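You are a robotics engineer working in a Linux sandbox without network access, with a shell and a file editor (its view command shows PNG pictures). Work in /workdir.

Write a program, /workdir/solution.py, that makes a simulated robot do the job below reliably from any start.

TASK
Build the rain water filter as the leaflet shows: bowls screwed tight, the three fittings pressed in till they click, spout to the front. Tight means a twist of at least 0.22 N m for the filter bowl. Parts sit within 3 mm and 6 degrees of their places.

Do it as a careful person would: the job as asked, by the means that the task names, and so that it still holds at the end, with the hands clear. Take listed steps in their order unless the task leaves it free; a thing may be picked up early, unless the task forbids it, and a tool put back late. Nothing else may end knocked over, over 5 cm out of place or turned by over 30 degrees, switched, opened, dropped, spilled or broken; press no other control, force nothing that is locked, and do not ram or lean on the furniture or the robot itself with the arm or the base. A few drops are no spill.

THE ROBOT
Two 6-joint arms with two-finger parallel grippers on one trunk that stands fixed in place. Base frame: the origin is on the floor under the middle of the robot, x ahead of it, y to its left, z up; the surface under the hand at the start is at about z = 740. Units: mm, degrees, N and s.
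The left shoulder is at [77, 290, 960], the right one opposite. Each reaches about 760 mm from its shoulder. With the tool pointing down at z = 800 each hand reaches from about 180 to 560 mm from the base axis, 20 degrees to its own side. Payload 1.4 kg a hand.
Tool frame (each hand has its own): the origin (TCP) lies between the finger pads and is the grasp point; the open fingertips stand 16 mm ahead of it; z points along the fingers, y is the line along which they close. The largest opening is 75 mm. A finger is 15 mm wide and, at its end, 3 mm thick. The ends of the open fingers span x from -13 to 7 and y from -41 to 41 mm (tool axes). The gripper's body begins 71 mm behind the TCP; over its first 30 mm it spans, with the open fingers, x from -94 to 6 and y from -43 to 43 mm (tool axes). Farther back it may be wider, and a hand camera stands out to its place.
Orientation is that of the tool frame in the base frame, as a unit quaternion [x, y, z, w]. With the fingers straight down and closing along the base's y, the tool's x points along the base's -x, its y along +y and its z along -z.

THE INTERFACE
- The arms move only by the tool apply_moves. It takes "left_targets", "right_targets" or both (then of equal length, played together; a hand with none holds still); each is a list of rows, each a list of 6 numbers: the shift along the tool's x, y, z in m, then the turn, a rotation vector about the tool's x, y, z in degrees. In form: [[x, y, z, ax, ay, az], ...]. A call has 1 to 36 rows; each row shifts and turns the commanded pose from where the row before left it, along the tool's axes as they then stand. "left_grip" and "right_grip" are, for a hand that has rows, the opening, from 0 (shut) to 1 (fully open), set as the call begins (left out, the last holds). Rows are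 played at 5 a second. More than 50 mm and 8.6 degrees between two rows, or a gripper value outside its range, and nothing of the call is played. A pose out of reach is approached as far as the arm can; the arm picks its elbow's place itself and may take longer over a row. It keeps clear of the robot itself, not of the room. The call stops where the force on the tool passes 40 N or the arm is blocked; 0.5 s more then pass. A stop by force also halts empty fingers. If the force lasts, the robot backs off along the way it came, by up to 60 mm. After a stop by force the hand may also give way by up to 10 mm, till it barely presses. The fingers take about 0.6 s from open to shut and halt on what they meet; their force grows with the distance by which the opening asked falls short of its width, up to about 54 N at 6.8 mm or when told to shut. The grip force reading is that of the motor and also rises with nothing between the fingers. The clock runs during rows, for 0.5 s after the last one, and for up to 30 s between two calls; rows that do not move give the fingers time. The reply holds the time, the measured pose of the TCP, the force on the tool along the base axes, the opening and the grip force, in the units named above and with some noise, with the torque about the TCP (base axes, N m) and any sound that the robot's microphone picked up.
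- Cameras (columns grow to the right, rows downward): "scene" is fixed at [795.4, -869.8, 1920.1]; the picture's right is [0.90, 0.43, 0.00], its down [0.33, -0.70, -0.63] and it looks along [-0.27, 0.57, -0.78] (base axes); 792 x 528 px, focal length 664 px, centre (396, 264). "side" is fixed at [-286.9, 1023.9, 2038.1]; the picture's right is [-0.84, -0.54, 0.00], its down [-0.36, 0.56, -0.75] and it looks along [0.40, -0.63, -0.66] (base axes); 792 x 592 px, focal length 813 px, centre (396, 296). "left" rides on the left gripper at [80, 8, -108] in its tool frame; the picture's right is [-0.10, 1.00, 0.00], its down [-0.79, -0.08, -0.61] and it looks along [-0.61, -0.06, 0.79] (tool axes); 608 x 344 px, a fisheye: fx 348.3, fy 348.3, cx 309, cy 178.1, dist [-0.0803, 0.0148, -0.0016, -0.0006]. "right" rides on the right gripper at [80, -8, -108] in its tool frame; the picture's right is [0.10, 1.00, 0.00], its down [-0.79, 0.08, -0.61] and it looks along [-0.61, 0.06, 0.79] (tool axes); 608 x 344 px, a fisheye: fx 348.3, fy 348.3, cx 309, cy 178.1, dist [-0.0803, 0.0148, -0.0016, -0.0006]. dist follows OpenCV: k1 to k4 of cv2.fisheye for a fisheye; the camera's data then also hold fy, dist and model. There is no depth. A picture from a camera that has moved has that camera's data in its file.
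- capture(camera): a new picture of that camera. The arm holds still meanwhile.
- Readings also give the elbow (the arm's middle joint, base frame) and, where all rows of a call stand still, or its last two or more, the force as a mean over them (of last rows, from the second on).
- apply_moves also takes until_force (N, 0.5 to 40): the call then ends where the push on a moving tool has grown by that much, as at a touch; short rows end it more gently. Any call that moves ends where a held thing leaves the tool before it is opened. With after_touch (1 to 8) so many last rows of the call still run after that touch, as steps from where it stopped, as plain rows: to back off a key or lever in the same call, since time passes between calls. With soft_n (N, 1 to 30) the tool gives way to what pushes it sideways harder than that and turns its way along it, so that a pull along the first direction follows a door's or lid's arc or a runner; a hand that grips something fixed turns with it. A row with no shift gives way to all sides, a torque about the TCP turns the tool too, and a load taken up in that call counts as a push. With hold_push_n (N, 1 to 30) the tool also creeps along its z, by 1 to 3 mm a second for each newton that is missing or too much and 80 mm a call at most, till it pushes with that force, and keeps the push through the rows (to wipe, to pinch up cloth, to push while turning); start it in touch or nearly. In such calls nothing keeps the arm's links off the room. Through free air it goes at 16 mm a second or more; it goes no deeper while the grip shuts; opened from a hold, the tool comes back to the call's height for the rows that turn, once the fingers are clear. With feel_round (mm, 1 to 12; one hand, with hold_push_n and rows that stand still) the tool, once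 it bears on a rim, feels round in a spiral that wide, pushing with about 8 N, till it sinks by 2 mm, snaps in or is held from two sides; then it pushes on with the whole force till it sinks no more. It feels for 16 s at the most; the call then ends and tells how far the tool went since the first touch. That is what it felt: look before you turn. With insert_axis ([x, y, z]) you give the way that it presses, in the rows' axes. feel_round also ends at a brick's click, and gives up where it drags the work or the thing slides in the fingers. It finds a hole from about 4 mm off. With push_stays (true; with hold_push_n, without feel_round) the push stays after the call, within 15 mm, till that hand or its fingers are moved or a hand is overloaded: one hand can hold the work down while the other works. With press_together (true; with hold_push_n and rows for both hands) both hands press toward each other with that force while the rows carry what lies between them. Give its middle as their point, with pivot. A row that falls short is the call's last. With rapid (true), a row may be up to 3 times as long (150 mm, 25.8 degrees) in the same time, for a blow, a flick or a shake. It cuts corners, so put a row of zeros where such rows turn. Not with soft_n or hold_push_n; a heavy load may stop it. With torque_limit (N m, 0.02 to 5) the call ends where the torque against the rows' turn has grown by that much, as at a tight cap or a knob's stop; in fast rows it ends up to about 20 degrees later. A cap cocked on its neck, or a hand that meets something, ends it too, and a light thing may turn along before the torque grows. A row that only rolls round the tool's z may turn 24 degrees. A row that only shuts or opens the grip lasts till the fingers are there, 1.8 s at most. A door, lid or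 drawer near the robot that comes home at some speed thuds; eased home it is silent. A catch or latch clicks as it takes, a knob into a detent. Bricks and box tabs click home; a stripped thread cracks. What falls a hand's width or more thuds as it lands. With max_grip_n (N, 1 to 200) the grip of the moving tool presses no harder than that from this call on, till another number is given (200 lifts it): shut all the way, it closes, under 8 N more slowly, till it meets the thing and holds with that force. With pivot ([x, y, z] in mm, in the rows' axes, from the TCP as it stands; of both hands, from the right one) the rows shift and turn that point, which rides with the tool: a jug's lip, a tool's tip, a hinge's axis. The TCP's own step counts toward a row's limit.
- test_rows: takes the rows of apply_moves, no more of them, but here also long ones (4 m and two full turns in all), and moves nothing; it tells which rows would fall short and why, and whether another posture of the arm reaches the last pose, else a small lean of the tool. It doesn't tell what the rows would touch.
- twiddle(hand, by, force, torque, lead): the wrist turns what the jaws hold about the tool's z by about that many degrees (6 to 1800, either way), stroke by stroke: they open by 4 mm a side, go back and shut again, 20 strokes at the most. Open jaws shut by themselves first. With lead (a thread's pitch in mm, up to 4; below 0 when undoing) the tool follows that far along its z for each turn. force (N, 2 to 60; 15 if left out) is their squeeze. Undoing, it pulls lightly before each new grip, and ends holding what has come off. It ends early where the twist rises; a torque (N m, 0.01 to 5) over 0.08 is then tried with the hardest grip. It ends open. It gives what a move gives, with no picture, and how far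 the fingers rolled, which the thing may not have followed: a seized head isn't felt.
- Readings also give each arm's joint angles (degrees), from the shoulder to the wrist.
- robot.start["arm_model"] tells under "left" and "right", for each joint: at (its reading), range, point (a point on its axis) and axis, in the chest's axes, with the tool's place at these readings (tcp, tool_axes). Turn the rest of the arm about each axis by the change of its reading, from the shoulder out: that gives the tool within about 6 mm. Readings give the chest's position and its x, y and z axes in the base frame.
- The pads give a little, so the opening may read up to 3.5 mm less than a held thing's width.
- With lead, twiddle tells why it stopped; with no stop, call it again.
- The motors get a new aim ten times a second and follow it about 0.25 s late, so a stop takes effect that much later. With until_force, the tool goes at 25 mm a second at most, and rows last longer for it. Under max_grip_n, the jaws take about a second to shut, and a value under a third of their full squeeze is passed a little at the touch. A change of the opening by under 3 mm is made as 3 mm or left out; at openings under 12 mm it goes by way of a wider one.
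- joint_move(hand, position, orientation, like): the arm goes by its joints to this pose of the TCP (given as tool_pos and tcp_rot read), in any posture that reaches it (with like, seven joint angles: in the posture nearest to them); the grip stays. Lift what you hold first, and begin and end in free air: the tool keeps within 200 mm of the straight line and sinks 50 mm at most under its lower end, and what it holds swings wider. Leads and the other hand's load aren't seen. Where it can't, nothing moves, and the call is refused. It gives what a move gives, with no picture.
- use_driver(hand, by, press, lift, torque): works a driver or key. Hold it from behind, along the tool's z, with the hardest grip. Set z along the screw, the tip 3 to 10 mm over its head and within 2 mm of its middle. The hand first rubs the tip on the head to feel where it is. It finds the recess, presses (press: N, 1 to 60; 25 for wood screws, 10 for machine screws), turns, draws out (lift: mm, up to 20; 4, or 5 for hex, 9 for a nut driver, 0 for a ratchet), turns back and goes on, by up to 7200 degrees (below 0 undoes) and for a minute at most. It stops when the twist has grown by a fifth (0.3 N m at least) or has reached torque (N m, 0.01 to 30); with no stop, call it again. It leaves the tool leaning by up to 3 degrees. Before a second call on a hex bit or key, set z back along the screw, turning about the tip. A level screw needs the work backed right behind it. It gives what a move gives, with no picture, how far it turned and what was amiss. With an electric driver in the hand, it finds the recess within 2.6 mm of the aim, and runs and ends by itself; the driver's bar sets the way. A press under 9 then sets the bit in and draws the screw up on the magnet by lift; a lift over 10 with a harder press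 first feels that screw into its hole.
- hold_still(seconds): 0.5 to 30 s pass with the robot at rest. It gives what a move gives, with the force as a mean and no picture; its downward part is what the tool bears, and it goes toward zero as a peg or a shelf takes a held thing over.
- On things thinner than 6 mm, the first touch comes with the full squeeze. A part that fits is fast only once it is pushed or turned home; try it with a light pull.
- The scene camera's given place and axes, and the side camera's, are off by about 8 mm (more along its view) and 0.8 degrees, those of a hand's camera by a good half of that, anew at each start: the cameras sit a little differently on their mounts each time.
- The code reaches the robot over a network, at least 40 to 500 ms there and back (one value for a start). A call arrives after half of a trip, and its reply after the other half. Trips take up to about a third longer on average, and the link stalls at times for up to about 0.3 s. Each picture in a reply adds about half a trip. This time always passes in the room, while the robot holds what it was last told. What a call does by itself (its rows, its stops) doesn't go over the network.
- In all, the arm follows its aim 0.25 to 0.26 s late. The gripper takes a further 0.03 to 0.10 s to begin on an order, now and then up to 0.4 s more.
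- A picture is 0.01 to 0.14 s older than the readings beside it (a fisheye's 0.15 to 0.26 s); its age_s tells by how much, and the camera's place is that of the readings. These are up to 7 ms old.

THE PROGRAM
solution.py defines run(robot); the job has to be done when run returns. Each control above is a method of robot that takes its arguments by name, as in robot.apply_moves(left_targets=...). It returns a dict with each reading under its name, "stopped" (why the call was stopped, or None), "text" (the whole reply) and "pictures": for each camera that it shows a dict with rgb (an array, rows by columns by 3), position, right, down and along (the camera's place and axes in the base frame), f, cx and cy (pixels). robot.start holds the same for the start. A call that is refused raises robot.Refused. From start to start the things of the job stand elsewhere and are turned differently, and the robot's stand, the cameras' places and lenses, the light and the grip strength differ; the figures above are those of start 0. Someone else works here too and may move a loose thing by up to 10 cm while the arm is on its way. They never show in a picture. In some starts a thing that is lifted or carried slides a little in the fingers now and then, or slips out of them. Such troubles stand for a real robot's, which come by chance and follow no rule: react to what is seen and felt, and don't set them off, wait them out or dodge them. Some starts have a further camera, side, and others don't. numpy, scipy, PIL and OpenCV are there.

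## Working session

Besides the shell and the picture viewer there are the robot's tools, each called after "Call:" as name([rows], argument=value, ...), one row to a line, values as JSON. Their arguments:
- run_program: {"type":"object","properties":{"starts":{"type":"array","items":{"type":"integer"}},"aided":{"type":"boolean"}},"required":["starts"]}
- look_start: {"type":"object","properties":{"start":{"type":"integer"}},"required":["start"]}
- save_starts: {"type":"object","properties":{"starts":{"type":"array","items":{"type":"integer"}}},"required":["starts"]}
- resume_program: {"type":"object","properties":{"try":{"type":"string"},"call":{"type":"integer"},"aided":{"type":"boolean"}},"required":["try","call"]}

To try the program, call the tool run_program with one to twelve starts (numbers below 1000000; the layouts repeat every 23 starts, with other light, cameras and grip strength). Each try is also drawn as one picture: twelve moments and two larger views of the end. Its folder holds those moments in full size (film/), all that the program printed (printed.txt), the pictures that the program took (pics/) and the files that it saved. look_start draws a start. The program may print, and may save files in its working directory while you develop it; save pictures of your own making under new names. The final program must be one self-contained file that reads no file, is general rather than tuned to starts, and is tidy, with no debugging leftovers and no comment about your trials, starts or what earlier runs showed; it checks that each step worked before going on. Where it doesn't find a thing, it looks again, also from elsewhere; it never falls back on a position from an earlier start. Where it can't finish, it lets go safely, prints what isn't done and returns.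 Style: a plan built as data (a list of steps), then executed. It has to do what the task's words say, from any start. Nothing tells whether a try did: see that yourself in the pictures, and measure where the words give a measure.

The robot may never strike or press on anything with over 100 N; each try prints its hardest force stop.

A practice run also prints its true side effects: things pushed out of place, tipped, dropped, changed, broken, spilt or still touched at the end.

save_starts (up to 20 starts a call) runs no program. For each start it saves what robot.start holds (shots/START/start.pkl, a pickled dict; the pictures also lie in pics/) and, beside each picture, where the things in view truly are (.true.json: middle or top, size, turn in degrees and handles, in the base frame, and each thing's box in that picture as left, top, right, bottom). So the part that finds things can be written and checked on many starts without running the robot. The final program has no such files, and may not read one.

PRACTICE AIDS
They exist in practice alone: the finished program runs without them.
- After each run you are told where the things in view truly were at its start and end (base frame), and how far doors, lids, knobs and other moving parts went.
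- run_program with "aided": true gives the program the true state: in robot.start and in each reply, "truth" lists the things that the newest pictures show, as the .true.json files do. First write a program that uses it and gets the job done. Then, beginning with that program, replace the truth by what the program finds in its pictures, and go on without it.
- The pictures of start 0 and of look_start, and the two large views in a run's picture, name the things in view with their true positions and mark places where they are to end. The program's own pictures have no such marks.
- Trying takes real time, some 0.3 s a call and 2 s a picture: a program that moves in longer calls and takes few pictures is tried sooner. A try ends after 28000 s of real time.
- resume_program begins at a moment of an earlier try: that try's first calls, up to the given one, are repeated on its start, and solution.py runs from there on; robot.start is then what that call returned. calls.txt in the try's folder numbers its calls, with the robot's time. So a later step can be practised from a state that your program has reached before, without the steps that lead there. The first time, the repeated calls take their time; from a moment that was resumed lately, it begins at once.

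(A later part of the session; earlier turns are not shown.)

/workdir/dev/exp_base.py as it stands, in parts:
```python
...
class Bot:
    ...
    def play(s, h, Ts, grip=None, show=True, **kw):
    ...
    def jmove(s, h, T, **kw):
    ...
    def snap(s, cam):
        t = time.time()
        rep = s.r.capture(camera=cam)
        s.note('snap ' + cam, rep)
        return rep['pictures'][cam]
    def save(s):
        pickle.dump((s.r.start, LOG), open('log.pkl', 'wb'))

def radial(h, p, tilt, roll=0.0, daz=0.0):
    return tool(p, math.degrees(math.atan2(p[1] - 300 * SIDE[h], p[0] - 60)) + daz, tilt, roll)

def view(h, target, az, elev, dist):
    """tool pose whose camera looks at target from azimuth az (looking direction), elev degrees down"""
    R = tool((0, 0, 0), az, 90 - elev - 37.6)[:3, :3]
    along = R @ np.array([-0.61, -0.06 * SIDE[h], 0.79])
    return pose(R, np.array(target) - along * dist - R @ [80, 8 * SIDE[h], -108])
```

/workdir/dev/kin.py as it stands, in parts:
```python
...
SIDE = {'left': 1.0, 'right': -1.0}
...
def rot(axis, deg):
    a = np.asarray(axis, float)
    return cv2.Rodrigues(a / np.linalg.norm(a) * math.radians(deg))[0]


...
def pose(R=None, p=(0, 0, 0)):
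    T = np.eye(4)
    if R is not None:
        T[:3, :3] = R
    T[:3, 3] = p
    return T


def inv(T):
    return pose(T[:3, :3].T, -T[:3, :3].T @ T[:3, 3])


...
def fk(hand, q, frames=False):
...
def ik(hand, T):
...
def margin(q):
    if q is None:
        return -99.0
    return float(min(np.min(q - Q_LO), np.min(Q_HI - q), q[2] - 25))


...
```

Call:
run_program(starts=[0], aided=true)

```text
start 0: the program ran to its end; ended at 35 s after 32 calls; force stops 0; side effects: none; picture: runs/004_start0/film.png
truly, at the start (base frame, mm): rubber seal middle [299.0, 64.0, 759.0], turned -92.0 degrees; pleated cartridge middle [530.0, 156.0, 781.0], turned 78.0 degrees; rubber seal middle [296.0, -26.0, 759.0], turned -92.0 degrees; carbon cartridge middle [361.0, 315.0, 781.0], turned 136.0 degrees; rubber seal middle [294.0, -116.0, 759.0], turned -92.0 degrees; resin cartridge middle [436.0, 246.0, 781.0], turned 62.0 degrees; filter bowl middle [601.0, -443.0, 789.0], turned -98.0 degrees; filter bowl middle [482.0, -536.0, 789.0], turned -75.0 degrees; filter bowl middle [404.0, -423.0, 768.0], turned 73.0 degrees; hose tail middle [416.0, -16.0, 750.0], turned -96.0 degrees; pressure gauge middle [592.0, -252.0, 760.0], turned 150.0 degrees; outlet spout middle [302.0, -389.0, 775.0], turned -9.0 degrees; seal rest middle [296.0, -26.0, 748.0], turned -92.0 degrees; fittings holder middle [282.0, -307.0, 751.0], turned -69.0 degrees
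truly, at the end (base frame, mm): rubber seal middle [299.0, 64.0, 759.0], turned -92.0 degrees; pleated cartridge middle [530.0, 156.0, 781.0], turned 78.0 degrees; rubber seal middle [296.0, -26.0, 759.0], turned -92.0 degrees; carbon cartridge middle [361.0, 315.0, 781.0], turned 136.0 degrees; rubber seal middle [294.0, -116.0, 759.0], turned -92.0 degrees; resin cartridge middle [436.0, 246.0, 781.0], turned 62.0 degrees; filter bowl middle [601.0, -443.0, 789.0], turned -98.0 degrees; filter bowl middle [482.0, -536.0, 789.0], turned -75.0 degrees; filter bowl middle [404.0, -423.0, 768.0], turned 73.0 degrees; hose tail middle [416.0, -16.0, 750.0], turned -96.0 degrees; pressure gauge middle [592.0, -252.0, 760.0], turned 150.0 degrees; outlet spout middle [302.0, -389.0, 775.0], turned -9.0 degrees; leaflet middle [763.0, -135.0, 873.0], turned -96.0 degrees; seal rest middle [296.0, -26.0, 748.0], turned -92.0 degrees; fittings holder middle [282.0, -307.0, 751.0], turned -69.0 degrees
 ] dq [-0.1  1.5 -0.6  0.5  0.7  0.8] F [6.9, -0.4, -0.5] T [-0.04, 0.06, -0.08] o 75.0 0.0
real 6.280496597290039
view (490, -240, 770) [ 411.6 -245.2  803.5] [  9.9  18.1 129.1   5.7  94.5   8.8]
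t 14.1 right [ 406.5 -245.9  796.9] err [-5.1 -0.7 -6.6] [-0.1  2.4  0.9] dq [-0.2  1.5 -1.   2.  -0.7 -0.9] F [6.1, 0.6, -1.9] T [0.04, 0.11, 0.06] o 75.0 0.2
real 7.436343431472778
view (490, -60, 770) [424.7 -96.8 829. ] [29.  36.5 90.4 40.7 90.9  4. ]
t 16.3 right [427.  -97.7 832.1] err [ 2.3 -0.9  3.1] [ 0.6 -1.5 -0.7] dq [-0.1 -1.3  1.5 -1.8  0.3  0.5] F [-7.0, -3.7, -0.3] T [0.02, -0.05, -0.06] o 75.0 0.0
real 9.046035766601562
view (592, -252, 760) [ 490.9 -259.   815.1] [  5.7  33.1 100.9  23.7  92.2   5.3]
t 18.9 right [ 488.8 -259.4  806.8] err [-2.1 -0.4 -8.3] [0.  1.6 0.4] dq [-0.1  1.6 -0.9  0.8 -0.4 -0.4] F [8.9, 0.5, -1.8] T [0.04, 0.09, 0.06] o 75.0 0.1
real 10.341261625289917
view (420, -16, 750) [378.2 -51.6 815.4] [37.7 45.9 78.3 55.5 90.   2.7]
t 21.7 right [378.3 -51.  820.6] err [0.1 0.6 5.2] [ 0.4 -1.  -0.7] dq [ 0.1 -1.5  1.1 -0.9  0.3  0.8] F [-8.4, -6.7, 0.7] T [0.04, -0.12, -0.07] o 75.0 0.1
real 11.810245513916016
view (295, -116, 760) [ 269.5 -139.4  827. ] [ 36.9  29.1 108.   55.5  89.6   1.8]
t 23.9 right [ 270.1 -137.1  822.3] err [ 0.6  2.3 -4.7] [-0.7 -0.1 -0. ] dq [ 0.5  1.3 -0.7 -0.2  0.4  0.7] F [4.7, 3.9, -1.1] T [-0.05, -0.08, -0.06] o 75.0 0.1
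real 13.035534143447876
view (302, -389, 775) [ 262.8 -379.6  838.8] [-21.1  14.6 124.1  48.9  90.1  -1.1]
t 26.7 right [ 262.4 -377.5  838.3] err [-0.4  2.1 -0.5] [ 0.2  1.  -0.4] dq [ 0.4  0.9 -0.6  0.8  0.1  0.9] F [5.2, -1.4, 0.0] T [0.02, 0.04, -0.04] o 75.0 0.1
real 14.523378849029541
view (404, -423, 768) [ 343.  -407.6  852.5] [-20.7  24.7 104.8  53.2  90.   -0.7]
t 28.4 right [ 342.6 -406.9  853. ] err [-0.4  0.7  0.5] [-0.6 -0.6 -0.3] dq [ 0.2 -0.8  0.9 -0.9  0.3  0.5] F [-6.4, 1.9, -0.3] T [-0.07, -0.09, -0.02] o 75.0 0.2
real 15.734637260437012
view (482, -536, 789) [ 390.3 -501.6  867.2] [-31.3  27.1  96.   44.6  88.7  -6.1]
t 30.4 right [ 383.2 -497.9  870.1] err [-7.1  3.7  2.9] [ 0.2  1.  -0.8] dq [ 0.1 -0.9  0.7  1.3  0.5  0.7] F [-8.2, 5.3, -0.1] T [0.0, 0.13, -0.05] o 75.0 0.0
real 17.061843156814575
view (760, -135, 870) [ 572.6 -163.2  917.6] [16.3 35.2 77.7 30.3 96.9  9.1]
t 34.2 right [ 564.5 -165.   919. ] err [-8.1 -1.8  1.4] [0.1 1.  1.1] dq [-0.1 -1.3  1.4  0.7 -1.  -0.8] F [-8.2, -2.9, -0.8] T [-0.04, 0.13, 0.05] o 75.0 0.2
real 18.856257677078247
taken
```

```bash
cd /workdir; ls runs/004_start0 runs/004_start0/pics; head -c 5000 runs/004_start0/printed.txt; head -20 runs/004_start0/calls.txt
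cat > dev/mont.py <<'E'
import sys,glob
from PIL import Image, ImageDraw
def mont(files,out,cols=3,scale=1.0):
    ims=[Image.open(f).convert('RGB') for f in files]
    ims=[i.resize((int(i.width*scale),int(i.height*scale)),Image.LANCZOS) for i in ims]
    w=max(i.width for i in ims);h=max(i.height for i in ims)
    W=Image.new('RGB',(w*cols,h*((len(ims)+cols-1)//cols)))
    for k,(i,f) in enumerate(zip(ims,files)):
        ImageDraw.Draw(i).text((3,3),f.split('/')[-1],fill=(255,255,0))
        W.paste(i,((k%cols)*w,(k//cols)*h))
    W.save(out)
if __name__=='__main__':
    mont(sys.argv[3:],'/workdir/v/a.png',int(sys.argv[1]),float(sys.argv[2]))
E
python3 dev/mont.py 3 1 $(ls runs/004_start0/pics/*right.png | tail -n +2 | head -15)
```

```text
runs/004_start0:
calls.txt
film
film.png
log.pkl
pics
printed.txt
solution.py

runs/004_start0/pics:
000_left.json
000_left.png
000_right.json
000_right.png
000_scene.json
000_scene.png
000_side.json
000_side.png
007_right.json
007_right.png
009_right.json
009_right.png
012_right.json
012_right.png
014_right.json
014_right.png
016_right.json
016_right.png
019_right.json
019_right.png
021_right.json
021_right.png
024_right.json
024_right.png
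026_right.json
026_right.png
028_right.json
028_right.png
031_right.json
031_right.png
033_right.json
033_right.png
036_right.json
036_right.png
037_scene.json
037_scene.png
038_side.json
038_side.png
/workdir/runs/004_start0 ['.link', 'solution.py', 'printed.txt', 'pics'] ['Refused', 'start']
t 1.1 right [ 291.9 -161.5  974. ] err [ 0.1 -0.1  0. ] [0. 0. 0.] dq [-0. -0.  0. -0. -0.  0.] F [0.2, -0.8, -0.1] T [-0.01, 0.0, 0.04] o 75.0 0.0
t 2.2 right [ 291.9 -161.5  974. ] err [ 0.1 -0.1  0. ] [0. 0. 0.] dq [-0. -0.  0. -0. -0.  0.] F [0.4, -0.4, -0.6] T [-0.01, 0.03, 0.02] o 75.0 0.0
t 3.3 right [ 291.9 -161.5  974. ] err [ 0.1 -0.1  0. ] [0. 0. 0.] dq [-0. -0.  0. -0. -0.  0.] F [0.3, -0.3, -0.9] T [0.0, -0.01, 0.01] o 75.0 0.1
time: 3.3
left_tool_pos: [309.1, 120.8, 1000.2]
left_tcp_rot: [0.005, 1.0, -0.007, -0.001]
left_contact_force: [-0.6, -0.2, 0.2]
left_mean force: [0.32, 0.02, 0.02]
left_torque: [-0.01, 0.03, -0.02]
left_opening: 75.0
left_finger_force: 0.1
left_joint angles: [31.1, 15.8, 0.0, 82.0, 81.9, 89.3, 30.5]
left_elbow: [138.1, 252.9, 1213.8]
right_tool_pos: [291.9, -161.5, 974.0]
right_tcp_rot: [-0.003, 1.0, 0.005, -0.001]
right_contact_force: [0.3, -0.3, -0.9]
right_mean force: [-0.49, -0.13, 0.23]
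right_torque: [0.0, -0.01, 0.01]
right_opening: 75.0
right_finger_force: 0.1
right_joint angles: [26.4, 7.8, 0.0, 97.6, 74.4, 89.4, 26.1]
right_elbow: [109.9, -275.0, 1222.0]
right joints allow a turn about the tool's z of: [90.0, -150.0]
chest position: [-0.0, -0.0, 960.0]
chest axes: [[1.0, 0.0, 0.0], [0.0, 1.0, 0.0], [0.0, 0.0, 1.0]]
['stopped', 'text', 'time', 'left_tool_pos', 'left_tcp_rot', 'left_contact_force', 'left_mean force', 'left_torque', 'left_opening', 'left_finger_force', 'left_joint angles', 'left_elbow', 'right_tool_pos', 'right_tcp_rot', 'right_contact_force', 'right_mean force', 'right_torque', 'right_opening', 'right_finger_force', 'right_joint angles', 'right_elbow', "right joints allow a turn about the tool's z of", 'chest position', 'chest axes', 'truth', 'pictures'] []
t 5.4 left [ 329.5  296.8 1000. ] err [-0.5 -3.2  0. ] [-0.4  0.9  0.8] dq [ 0.4  0.8 -0.7  0.9 -0.2  1.1] F [4.9, -1.0, 3.4] T [-0.04, 0.11, 0.03] o 75.0 0.1
view (490, -150, 770) [ 371.5 -182.9  921.8] [19.4 23.5 89.3 66.8 90.1  9.4]
t 6.8 right [ 362.8 -182.3  921.3] err [-8.7  0.6 -0.5] [ 0.1  1.  -0.9] dq [ 0.2 -0.8  1.5  0.3 -0.5  1.1] F [-7.0, -1.8, -2.6] T [0.03, 0.07, -0.05] o 75.0 0.0
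real 2.8209331035614014
view (490, -150, 770) [ 422.8 -167.7  835.3] [19.5 33.8 93.3 45.6 91.2  9.4]
t 8.8 right [ 421.7 -164.1  843.3] err [-1.1  3.6  8. ] [ 0.8 -0.5 -0.3] dq [ 0.2 -1.2  0.   0.5 -0.5  0.6] F [0.6, 1.0, 2.3] T [0.07, 0.12, -0.05] o 75.0 0.0
real 4.036548614501953
view (490, -240, 770) [ 427.8 -245.2  828.3] [ 8.  31.7 98.6 42.4 91.   7.9]
t 10.6 right [ 426.3 -243.9  823.5] err [-1.5  1.3 -4.8] [ 0.1  1.  -0.5] dq [ 0.1  1.  -0.4  0.3 -0.2  0.7] F [6.1, 0.6, -1.0] T [0.05, 0.08, -0.07] o 75.0 0.1
real 5.210613489151001
view (490, -330, 770) [ 427.8 -335.2  828.3] [-5.2 31.2 99.3 42.1 89.3 -5.1]
t 12.3 right [ 426.1 -337.3  821.8] err [-1.7 -2.1 -6.5] [-0.5  1.3 -1. ] dq [-0.1  1.5 -0.6  0.5  0.7  0.8] F [6.9, -0.4, -0.5] T [-0.04, 0.06, -0.08] o 75.0 0.0
real 6.280496597290039
view (490, -240, 770) [ 411.6 -245.2  803.5] [  9.9  18.1 129.1   5.7  94.5   8.8]
t 14.1 right [ 406.5 -245.9  796.9] err [-5.1 -0.7 -6.6] [-0.1  2.4  0.9] dq [-0.2  1.5 -1.   2.  -0.7 -0.9] F [6.1, 0.6, -1.9] T [0.04, 0.11, 0.06] o 75.0 0.2
real 7.436343431472778
view (490, -60, 770) [424.7 -96.8 829. ] [29.  36.5 90.4 40.7 90.9  4. ]
t 16.3 right [427.  -97.7 832.1] err [ 2.3 -0.9  3.1] [ 0.6 -1.5 -0.7] dq [-0.1 -1.3  1.5 -1.8  0.3  0.5] F [-7.0, -3.7, -0.3] T [0.02, -0.05, -0.06] o 75.0 0.0
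real 9.046035766601562
view (592, -252, 760) [ 490.9 -259.   815.1] [  5.7  33.1 100.9  23.7  92.2   5.3]
t 18.9 right [ 488.8 -259.4  806.8] err [-2.1 -0.4 -8.3] [0.  1.6 0.4] dq [-0.1  1.6 -0.9  0.8 -0.4 -0.4] F [8.9, 0.5, -1.8] T [0.04, 0.09, 0.06] o 75.0 0.1
real 10.341261625289917
view (420, -16, 750) [378.2 -51.6 815.4] [37.7 45.9 78.3 55.5 90.   2.7]
t 21.7 right [378.3 -51.  820.6] err [0.1 0.6 5.2] [ 0.4 -1.  -0.7] dq [ 0.1 -1.5  1.1 -0.9  0.3  0.8] F [-8.4, -6.7, 0.7] T [0.04, -0.12, -0.07] o 75.0 0.1
real 11.810245513916016
view (295, -116, 760) [ 269.5 -139.4  827. ] [ 36.9  29.1 108.   55.5  89.6   1.8]
t 23.9 right [ 270.1 -137.1  822.3] err [ 0.6  2.3 -4.7] [-0.7 -0.1 -0. ] dq [ 0.5  1.3 -0.7 -0.2  0.4  0.7] F [4.7, 3.9, -1.1] T [-0.05, -0.08, -0.06] o 75.0 0.1
real 13.035534143447876
view (302, -389, 775) [ 262.8 -379.6  838.8] [-21.1  14.6 124.1  48.9  90.1  -1.1]
t 26.7 right [ 262.4 -377.5  838.3] err [-0.4  2.1 -0.5] [ 0.2  1.  -0.4] dq [ 0.4  0.9 -0.6  0.8  0.1  0.9] F [5.2, -1.4, 0.0] T [0.02, 0.04, -0.04] o 75.0 0.1
real 14.523378849029541
view (404, -423, 768) [ 343.  -407.6  852.5] [-20.7  24.7 104.8  53.2  90.   -0.7]
t 28.4 right [ 342.6 -406.9  853. ] err [-0.4  0.7  0.5] [-0.6 -0.6 -0.3] dq [ 0.2 -0.8  0.9 -0.9  0.3  0.5] F [-6.4, 1.9, -0.3] T [-0.07, -0.09, -0.02] o 75.0 0.2
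real 15.734637260437012
view (482, -536, 789) [ 390.3 -501.6  867.2] [-31.3  27.1  96.   44.6  88.7  -6.1]
t 30.4 right [ 383.21 1.1 s apply_moves
2 2.2 s apply_moves
3 3.3 s apply_moves
4 5.4 s apply_moves
5 6.8 s apply_moves
6 7.0 s capture
7 8.8 s apply_moves
8 9.0 s capture
9 10.6 s apply_moves
10 10.8 s capture
11 12.3 s apply_moves
12 12.5 s capture
13 14.1 s apply_moves
14 14.3 s capture
15 16.3 s apply_moves
16 16.4 s capture
17 18.9 s apply_moves
18 19.1 s capture
19 21.7 s apply_moves
20 21.9 s capture
```

View /workdir/v/a.png

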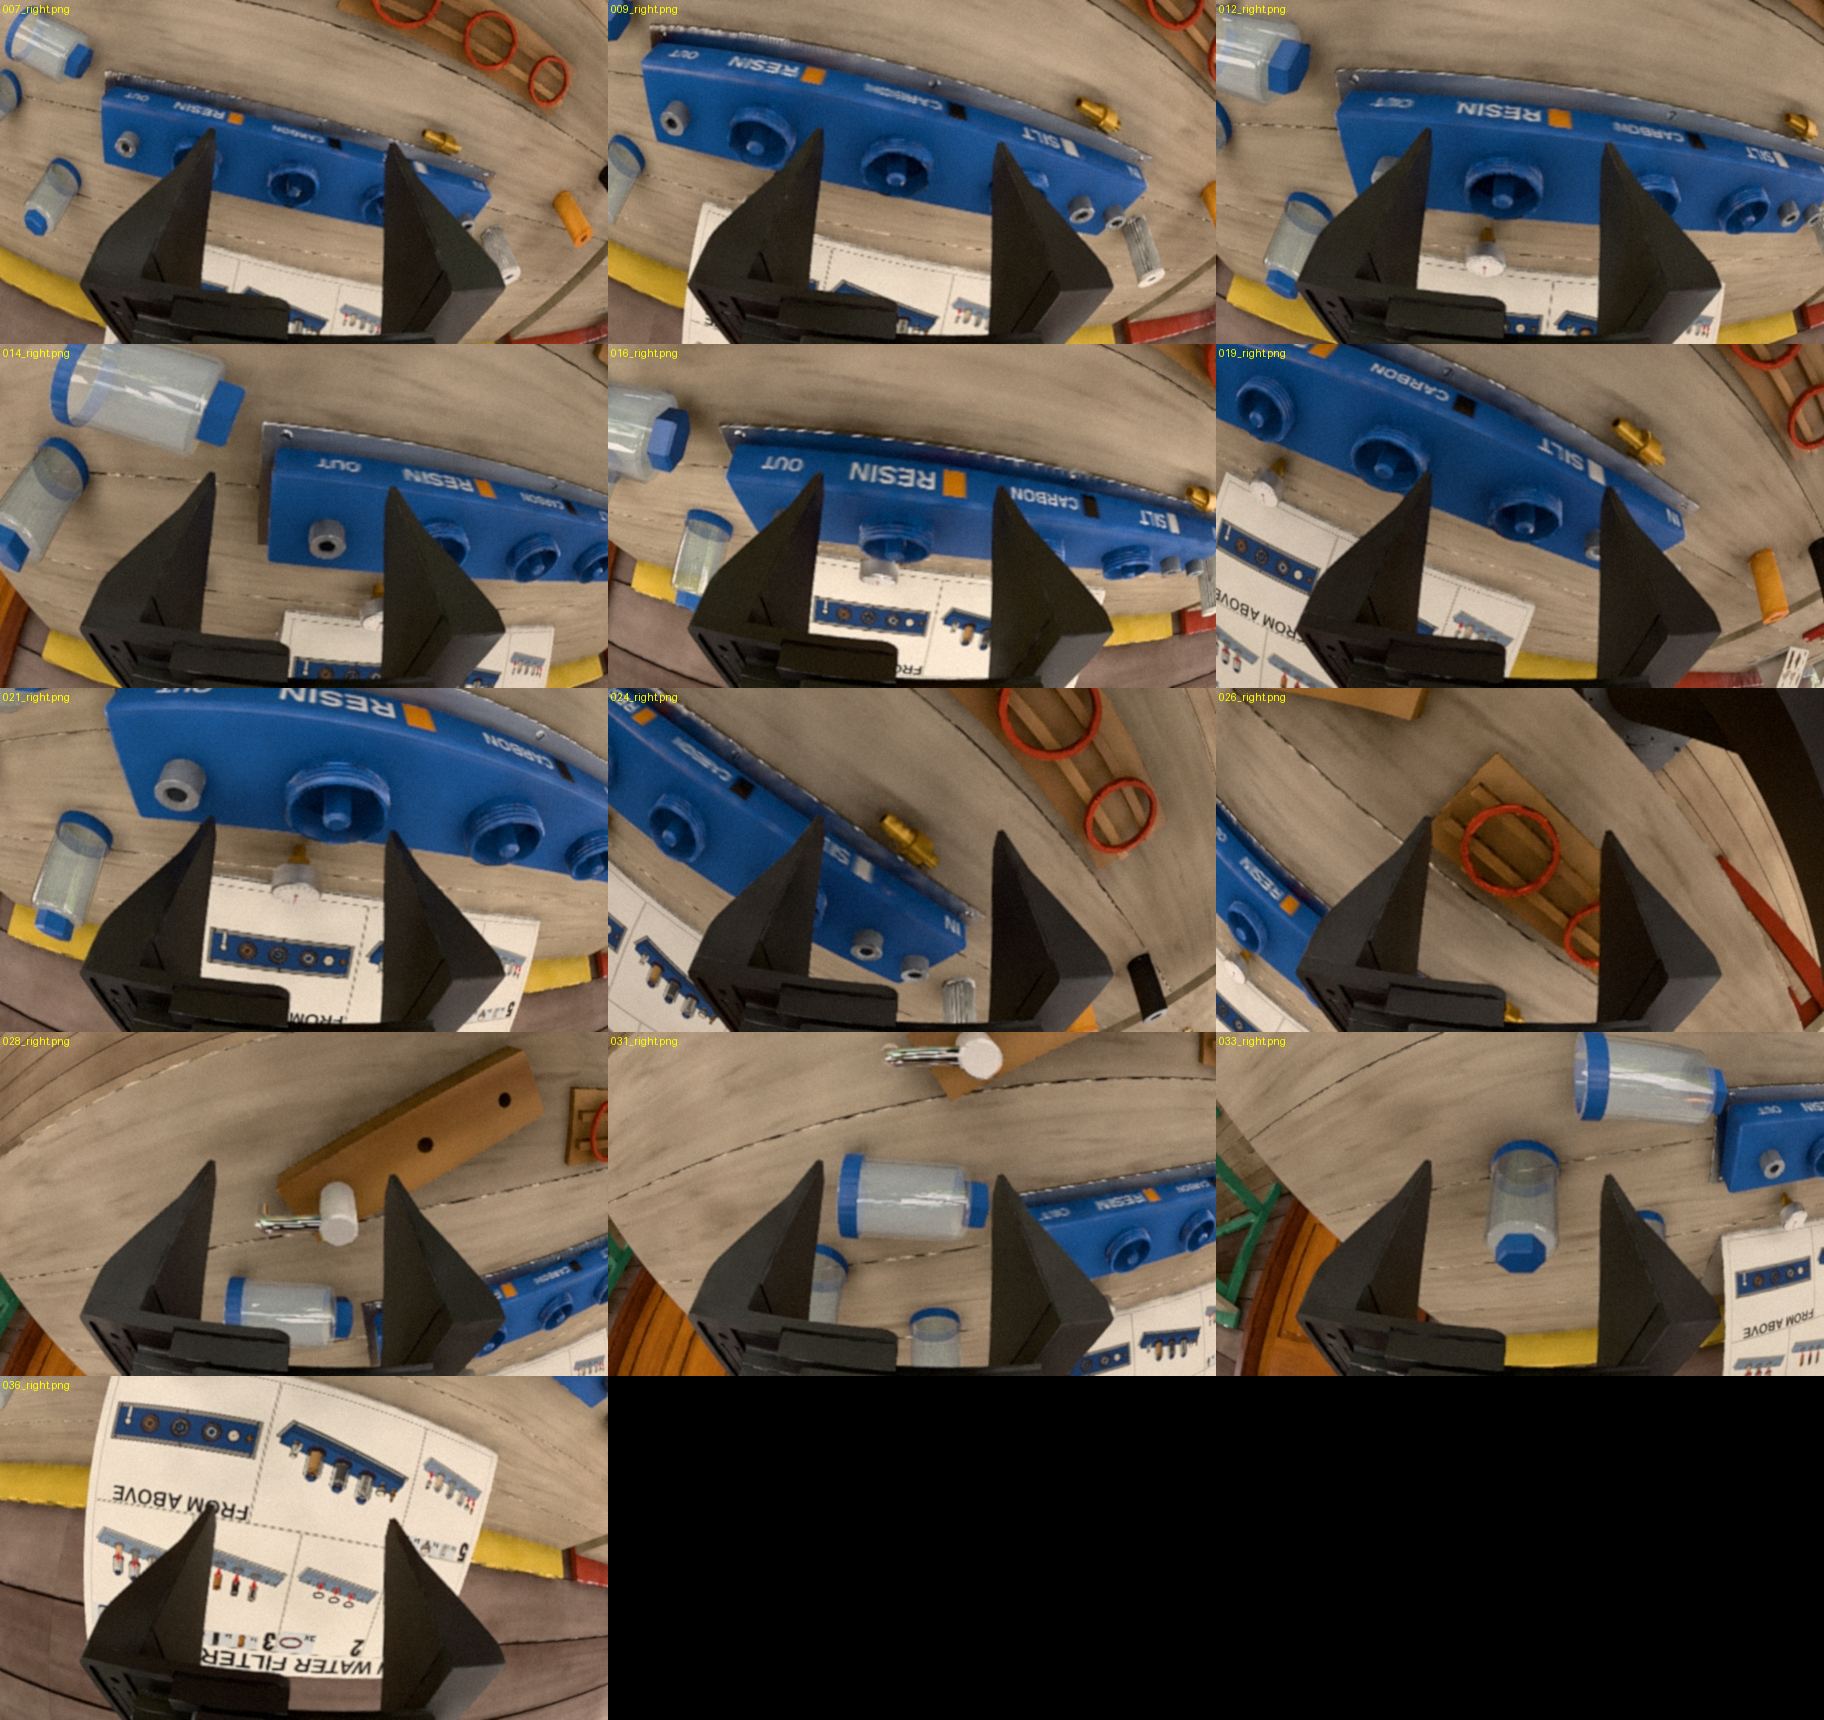

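```bash
cd /workdir; cat > dev/zoom.py <<'E'
import sys
from PIL import Image, ImageDraw
# zoom.py cols size file:cx,cy,half ...
cols=int(sys.argv[1]);S=int(sys.argv[2]);ims=[]
for a in sys.argv[3:]:
    f,b=a.split(':');cx,cy,h=map(int,b.split(','))
    im=Image.open(f).convert('RGB').crop((cx-h,cy-h,cx+h,cy+h)).resize((S,S),Image.BICUBIC)
    if 'right' in f.split('/')[-1] or 'left' in f.split('/')[-1]: im=im.rotate(180)
    ims.append(im)
W=Image.new('RGB',(S*cols,S*((len(ims)+cols-1)//cols)))
for k,i in enumerate(ims):W.paste(i,((k%cols)*S,(k//cols)*S))
W.save('/workdir/v/a.png')
E
P=runs/004_start0/pics; python3 dev/zoom.py 4 420 $P/021_right.png:337,115,70 $P/016_right.png:288,195,55 $P/021_right.png:180,100,40 $P/021_right.png:295,185,40 $P/024_right.png:300,155,45 $P/019_right.png:422,97,40 $P/028_right.png:305,185,60 $P/026_right.png:295,162,60
```

```text
(no output)
```

View /workdir/v/a.png

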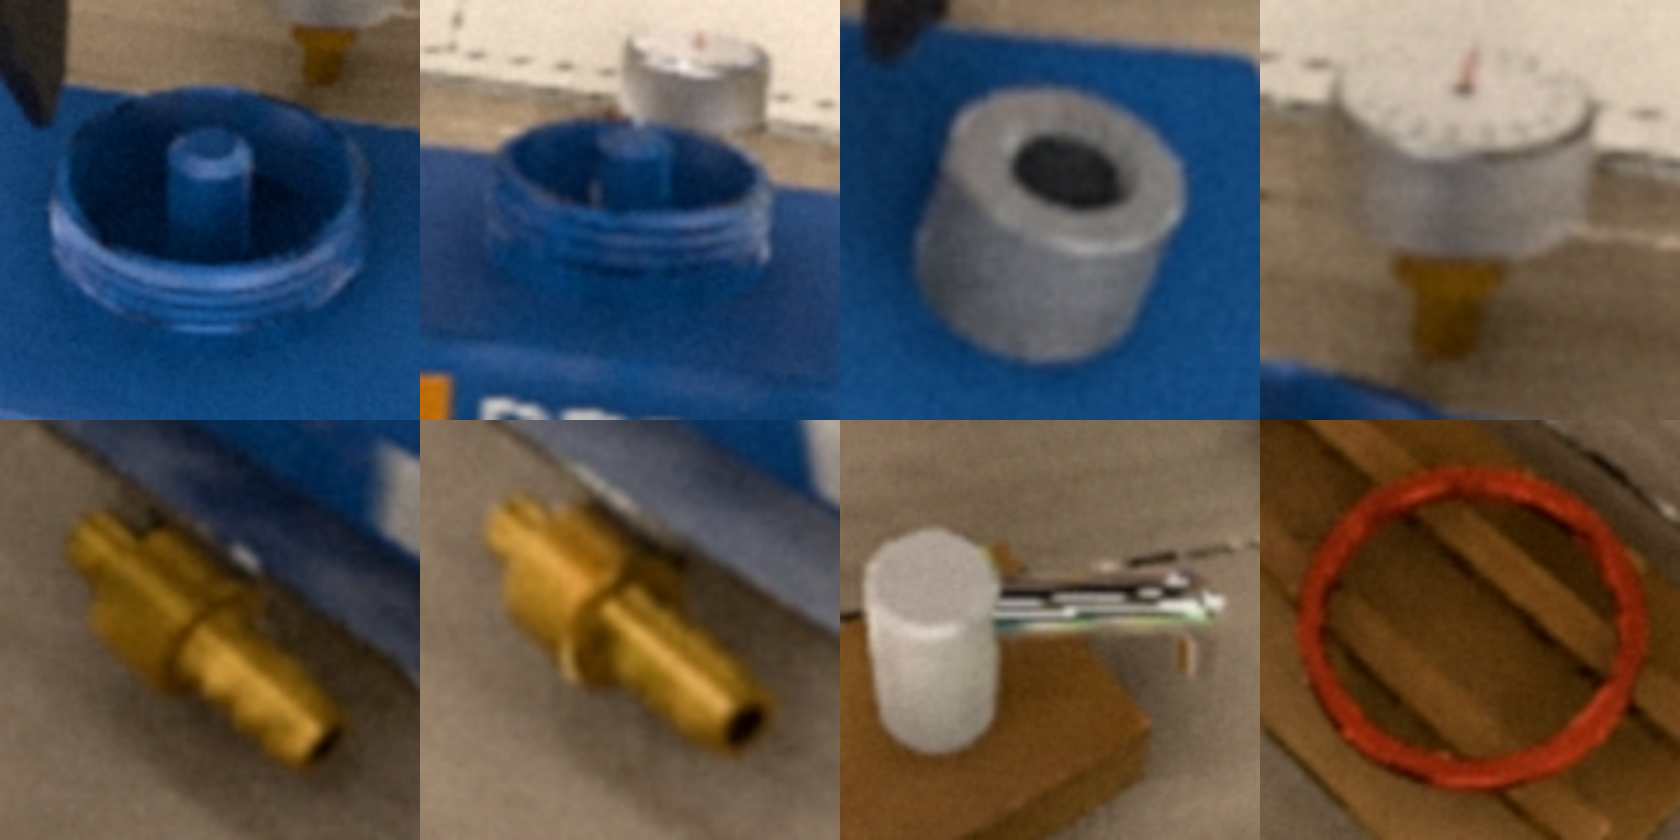

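```bash
cd /workdir; python3 dev/mont.py 4 0.75 $(for s in 2 3 5 6 7 9 10 11 12 14 15 17 18 20 21 22 26 30 33 38; do echo shots/$s/pics/000_right.png; done)
```

```text
(no output)
```

View /workdir/v/a.png

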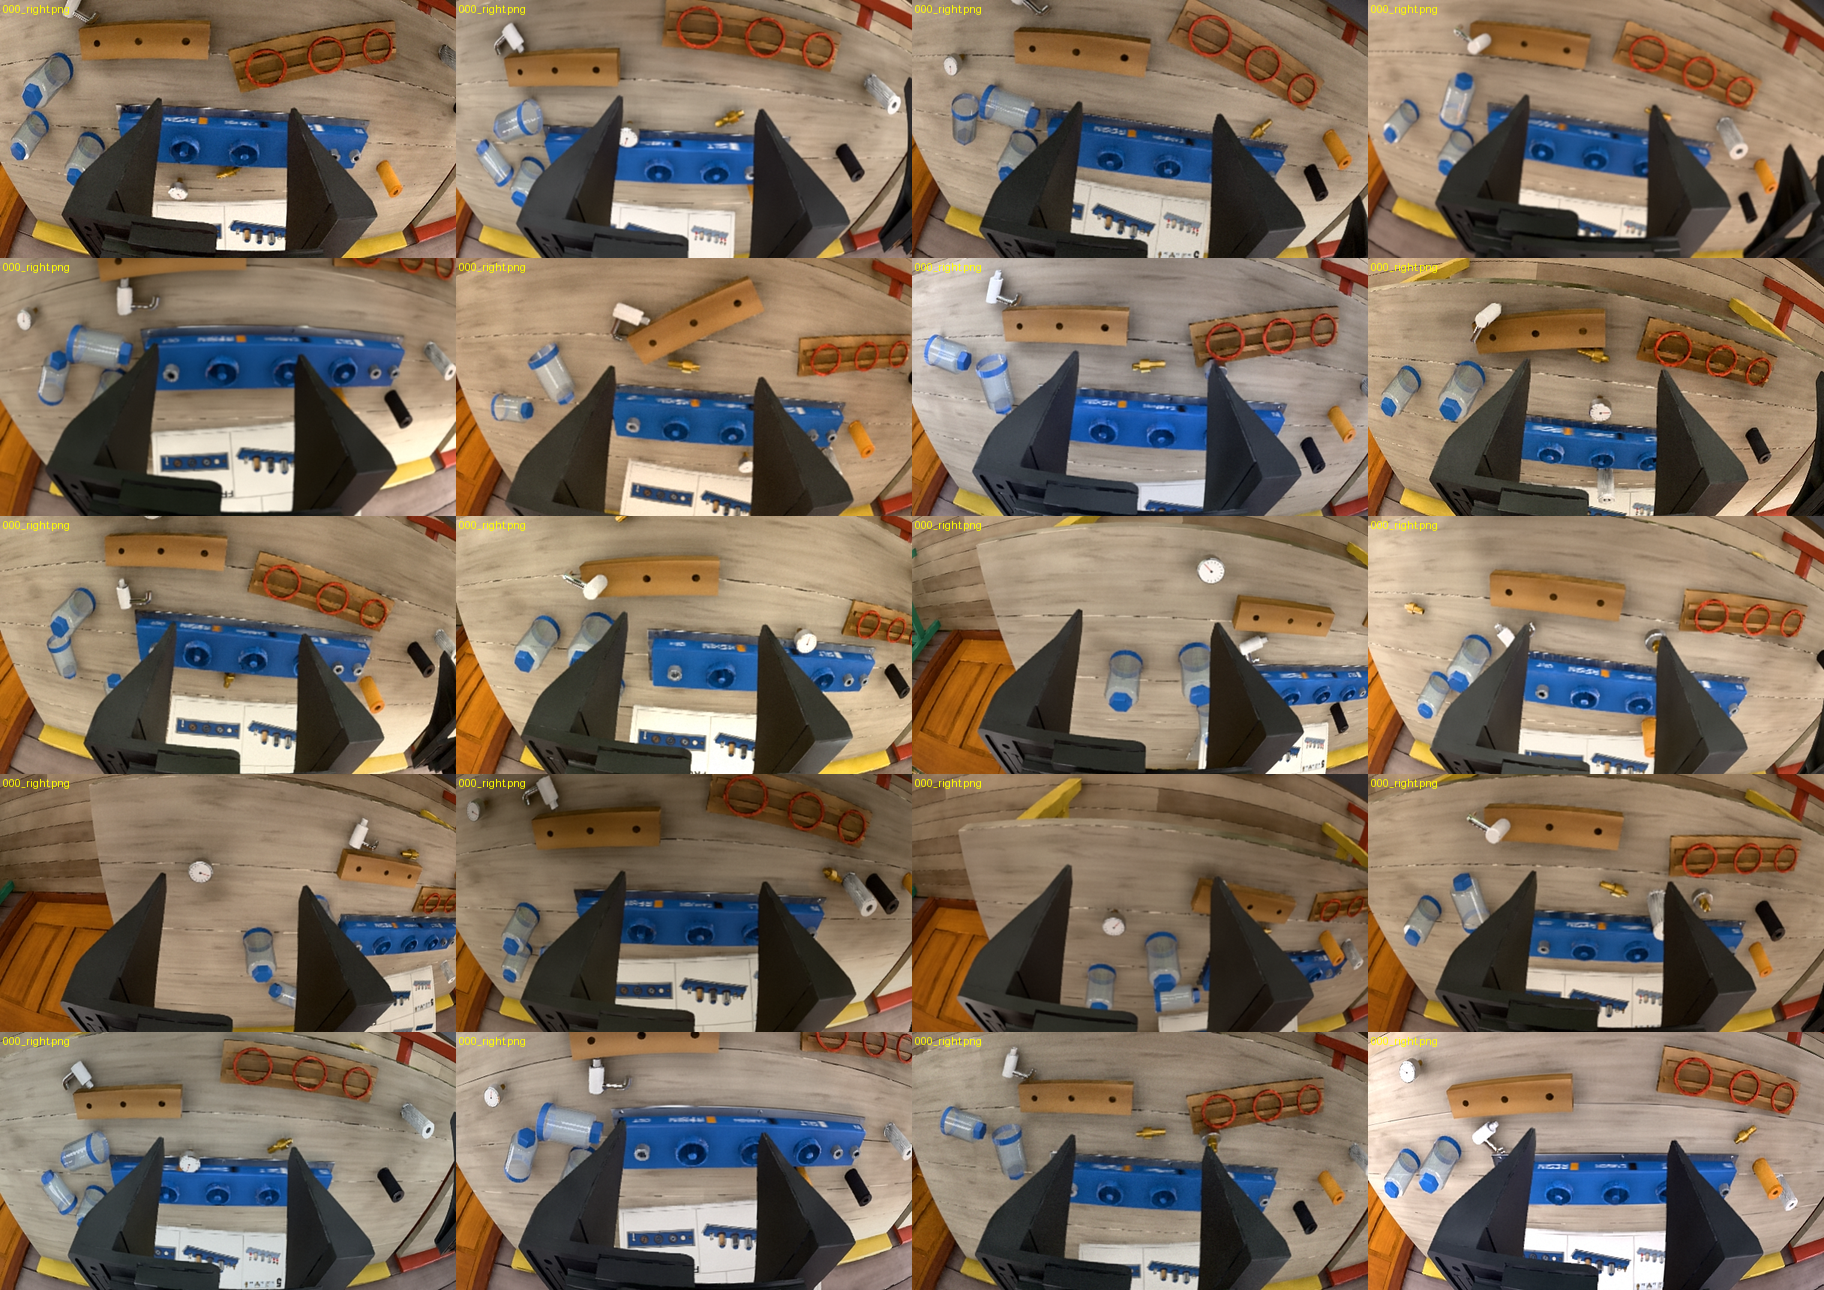

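```bash
cd /workdir/dev; python3 - <<'E'
from kin import *
import pickle
np.set_printoptions(precision=2,suppress=True,linewidth=170)
for s in (0,1,2,3,5,7,11,23,30):
    st=pickle.load(open(f'/workdir/shots/{s}/start.pkl','rb'))
    for h in SIDE:
        T=fk(h,np.delete(st['arm_model'][h]['at'],2));p=st['pictures'][h]
        C=inv(T)@pose(np.array([p['right'],p['down'],p['along']]).T,p['position'])
        print(s,h,C[:3,3],C[:3,0],C[:3,2],p['f'],p['fy'],p['cx'],p['cy'],p['dist']*100,p['rgb'].shape,p['age_s'])
print([s for s in range(40) if 'side' not in pickle.load(open(f'/workdir/shots/{s}/start.pkl','rb'))['pictures']])
E
cd /workdir; cat > dev/e2.py <<'E'

def run(robot):
    b = Bot(robot)
    rng = np.random.default_rng(5)
    p = robot.start['pictures']
    best = None
    for c in ('scene', 'side'):
        if c not in p: continue
        q = p[c]
        hsv = cv2.cvtColor(q['rgb'], cv2.COLOR_RGB2HSV)
        m = ((hsv[..., 0] > 95) & (hsv[..., 0] < 125) & (hsv[..., 1] > 130) & (hsv[..., 2] > 50)).astype(np.uint8)
        n, l, stt, _ = cv2.connectedComponentsWithStats(m)
        v, u = np.nonzero(l == 1 + np.argmax(stt[1:, 4]))
        d = q['right'] * ((u - q['cx']) / q['f'])[:, None] + q['down'] * ((v - q['cy']) / q['f'])[:, None] + q['along']
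        X = q['position'] + d * ((765 - q['position'][2]) / d[:, 2])[:, None]
        (cx, cy), ab, ang = cv2.minAreaRect(X[:, :2].astype(np.float32))
        if best is None or abs(max(ab) - 440) < best[0]: best = (abs(max(ab) - 440), cx, cy)
    M = np.array([best[1], best[2], 770.]); print(M)
    try:
        for h, o in (('right', 'left'), ('left', 'right')):
            b.jmove(o, radial(o, (300, 450 * SIDE[o], 1000), 10))
            k = 0
            while k < 30:
                T = view(h, M + [rng.uniform(-30, 30), rng.uniform(-200, 200), 0], rng.uniform(-80, 80), rng.uniform(15, 70), rng.uniform(200, 380))
                T = T @ pose(rot((-0.61, 0, 0.79), rng.uniform(-15, 15)))
                if margin(ik(h, T)) < 4 or T[2, 3] < 865 or (T @ [95, 0, -108, 1])[2] < 880 or T[0, 3] > M[0] + 50 or (T @ [-90, 0, -100, 1])[0] > M[0] + 90 or T[1, 3] * SIDE[h] < -120: continue
                q0, q1 = ik(h, b.cmd[h]), ik(h, T)
                if min(min(fk(h, q0 + (q1 - q0) * t)[2, 3], (fk(h, q0 + (q1 - q0) * t) @ [95, 0, -108, 1])[2] - 15) for t in np.linspace(0, 1, 10)) < 863: continue
                k += 1
                b.jmove(h, T)
                b.play(h, [T], show=False)
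                b.snap(h)
                if k % 15 == 0: b.snap('scene')
    finally:
        b.save()
E
cat dev/kin.py dev/exp_base.py dev/e2.py > solution.py
```

```text
0 left [  79.85    8.59 -108.21] [-0.1  1.   0. ] [-0.61 -0.06  0.79] 348.3 348.3 309.0 178.1 [-8.03  1.48 -0.16 -0.06] (344, 608, 3) 0.245
0 right [  79.96   -8.04 -107.96] [0.1 1.  0. ] [-0.61  0.06  0.79] 348.3 348.3 309.0 178.1 [-8.03  1.48 -0.16 -0.06] (344, 608, 3) 0.211
1 left [  78.82    8.43 -108.3 ] [-0.1  1.  -0. ] [-0.61 -0.06  0.79] 348.3 348.3 309.0 178.1 [-8.03  1.48 -0.16 -0.06] (344, 608, 3) 0.199
1 right [  80.2    -7.75 -107.82] [ 0.1  1.  -0. ] [-0.61  0.06  0.79] 348.3 348.3 309.0 178.1 [-8.03  1.48 -0.16 -0.06] (344, 608, 3) 0.225
2 left [  80.28    7.6  -108.12] [-0.1  1.   0. ] [-0.61 -0.06  0.79] 348.3 348.3 309.0 178.1 [-8.03  1.48 -0.16 -0.06] (344, 608, 3) 0.159
2 right [  79.58   -7.76 -107.96] [0.1 1.  0. ] [-0.61  0.06  0.79] 348.3 348.3 309.0 178.1 [-8.03  1.48 -0.16 -0.06] (344, 608, 3) 0.205
3 left [  80.72    8.09 -108.16] [-0.1  1.   0. ] [-0.61 -0.06  0.79] 348.3 348.3 309.0 178.1 [-8.03  1.48 -0.16 -0.06] (344, 608, 3) 0.177
3 right [  79.62   -8.01 -107.94] [0.1 1.  0. ] [-0.61  0.06  0.79] 348.3 348.3 309.0 178.1 [-8.03  1.48 -0.16 -0.06] (344, 608, 3) 0.19
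5 left [  80.53    6.95 -108.45] [-0.1  1.  -0. ] [-0.61 -0.06  0.79] 348.3 348.3 309.0 178.1 [-8.03  1.48 -0.16 -0.06] (344, 608, 3) 0.189
5 right [  79.29   -7.82 -107.98] [ 0.1  1.  -0. ] [-0.61  0.06  0.79] 348.3 348.3 309.0 178.1 [-8.03  1.48 -0.16 -0.06] (344, 608, 3) 0.201
7 left [  79.25    8.6  -108.22] [-0.1  1.   0. ] [-0.61 -0.06  0.79] 348.3 348.3 309.0 178.1 [-8.03  1.48 -0.16 -0.06] (344, 608, 3) 0.175
7 right [  80.08   -8.05 -107.9 ] [0.1 1.  0. ] [-0.61  0.06  0.79] 348.3 348.3 309.0 178.1 [-8.03  1.48 -0.16 -0.06] (344, 608, 3) 0.179
11 left [  80.03    6.99 -107.96] [-0.1  1.  -0. ] [-0.61 -0.06  0.79] 348.3 348.3 309.0 178.1 [-8.03  1.48 -0.16 -0.06] (344, 608, 3) 0.184
11 right [  79.65   -7.77 -107.9 ] [ 0.1  1.  -0. ] [-0.61  0.06  0.79] 348.3 348.3 309.0 178.1 [-8.03  1.48 -0.16 -0.06] (344, 608, 3) 0.228
23 left [  79.8     7.04 -108.03] [-0.1  1.   0. ] [-0.61 -0.06  0.79] 348.3 348.3 309.0 178.1 [-8.03  1.48 -0.16 -0.06] (344, 608, 3) 0.182
23 right [  79.72   -7.71 -107.78] [0.1 1.  0. ] [-0.61  0.06  0.79] 348.3 348.3 309.0 178.1 [-8.03  1.48 -0.16 -0.06] (344, 608, 3) 0.234
30 left [  79.22    8.28 -108.33] [-0.1  1.  -0. ] [-0.61 -0.06  0.79] 348.3 348.3 309.0 178.1 [-8.03  1.48 -0.16 -0.06] (344, 608, 3) 0.199
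30 right [  80.24   -7.9  -107.85] [ 0.1  1.  -0. ] [-0.61  0.06  0.79] 348.3 348.3 309.0 178.1 [-8.03  1.48 -0.16 -0.06] (344, 608, 3) 0.158
[]
```

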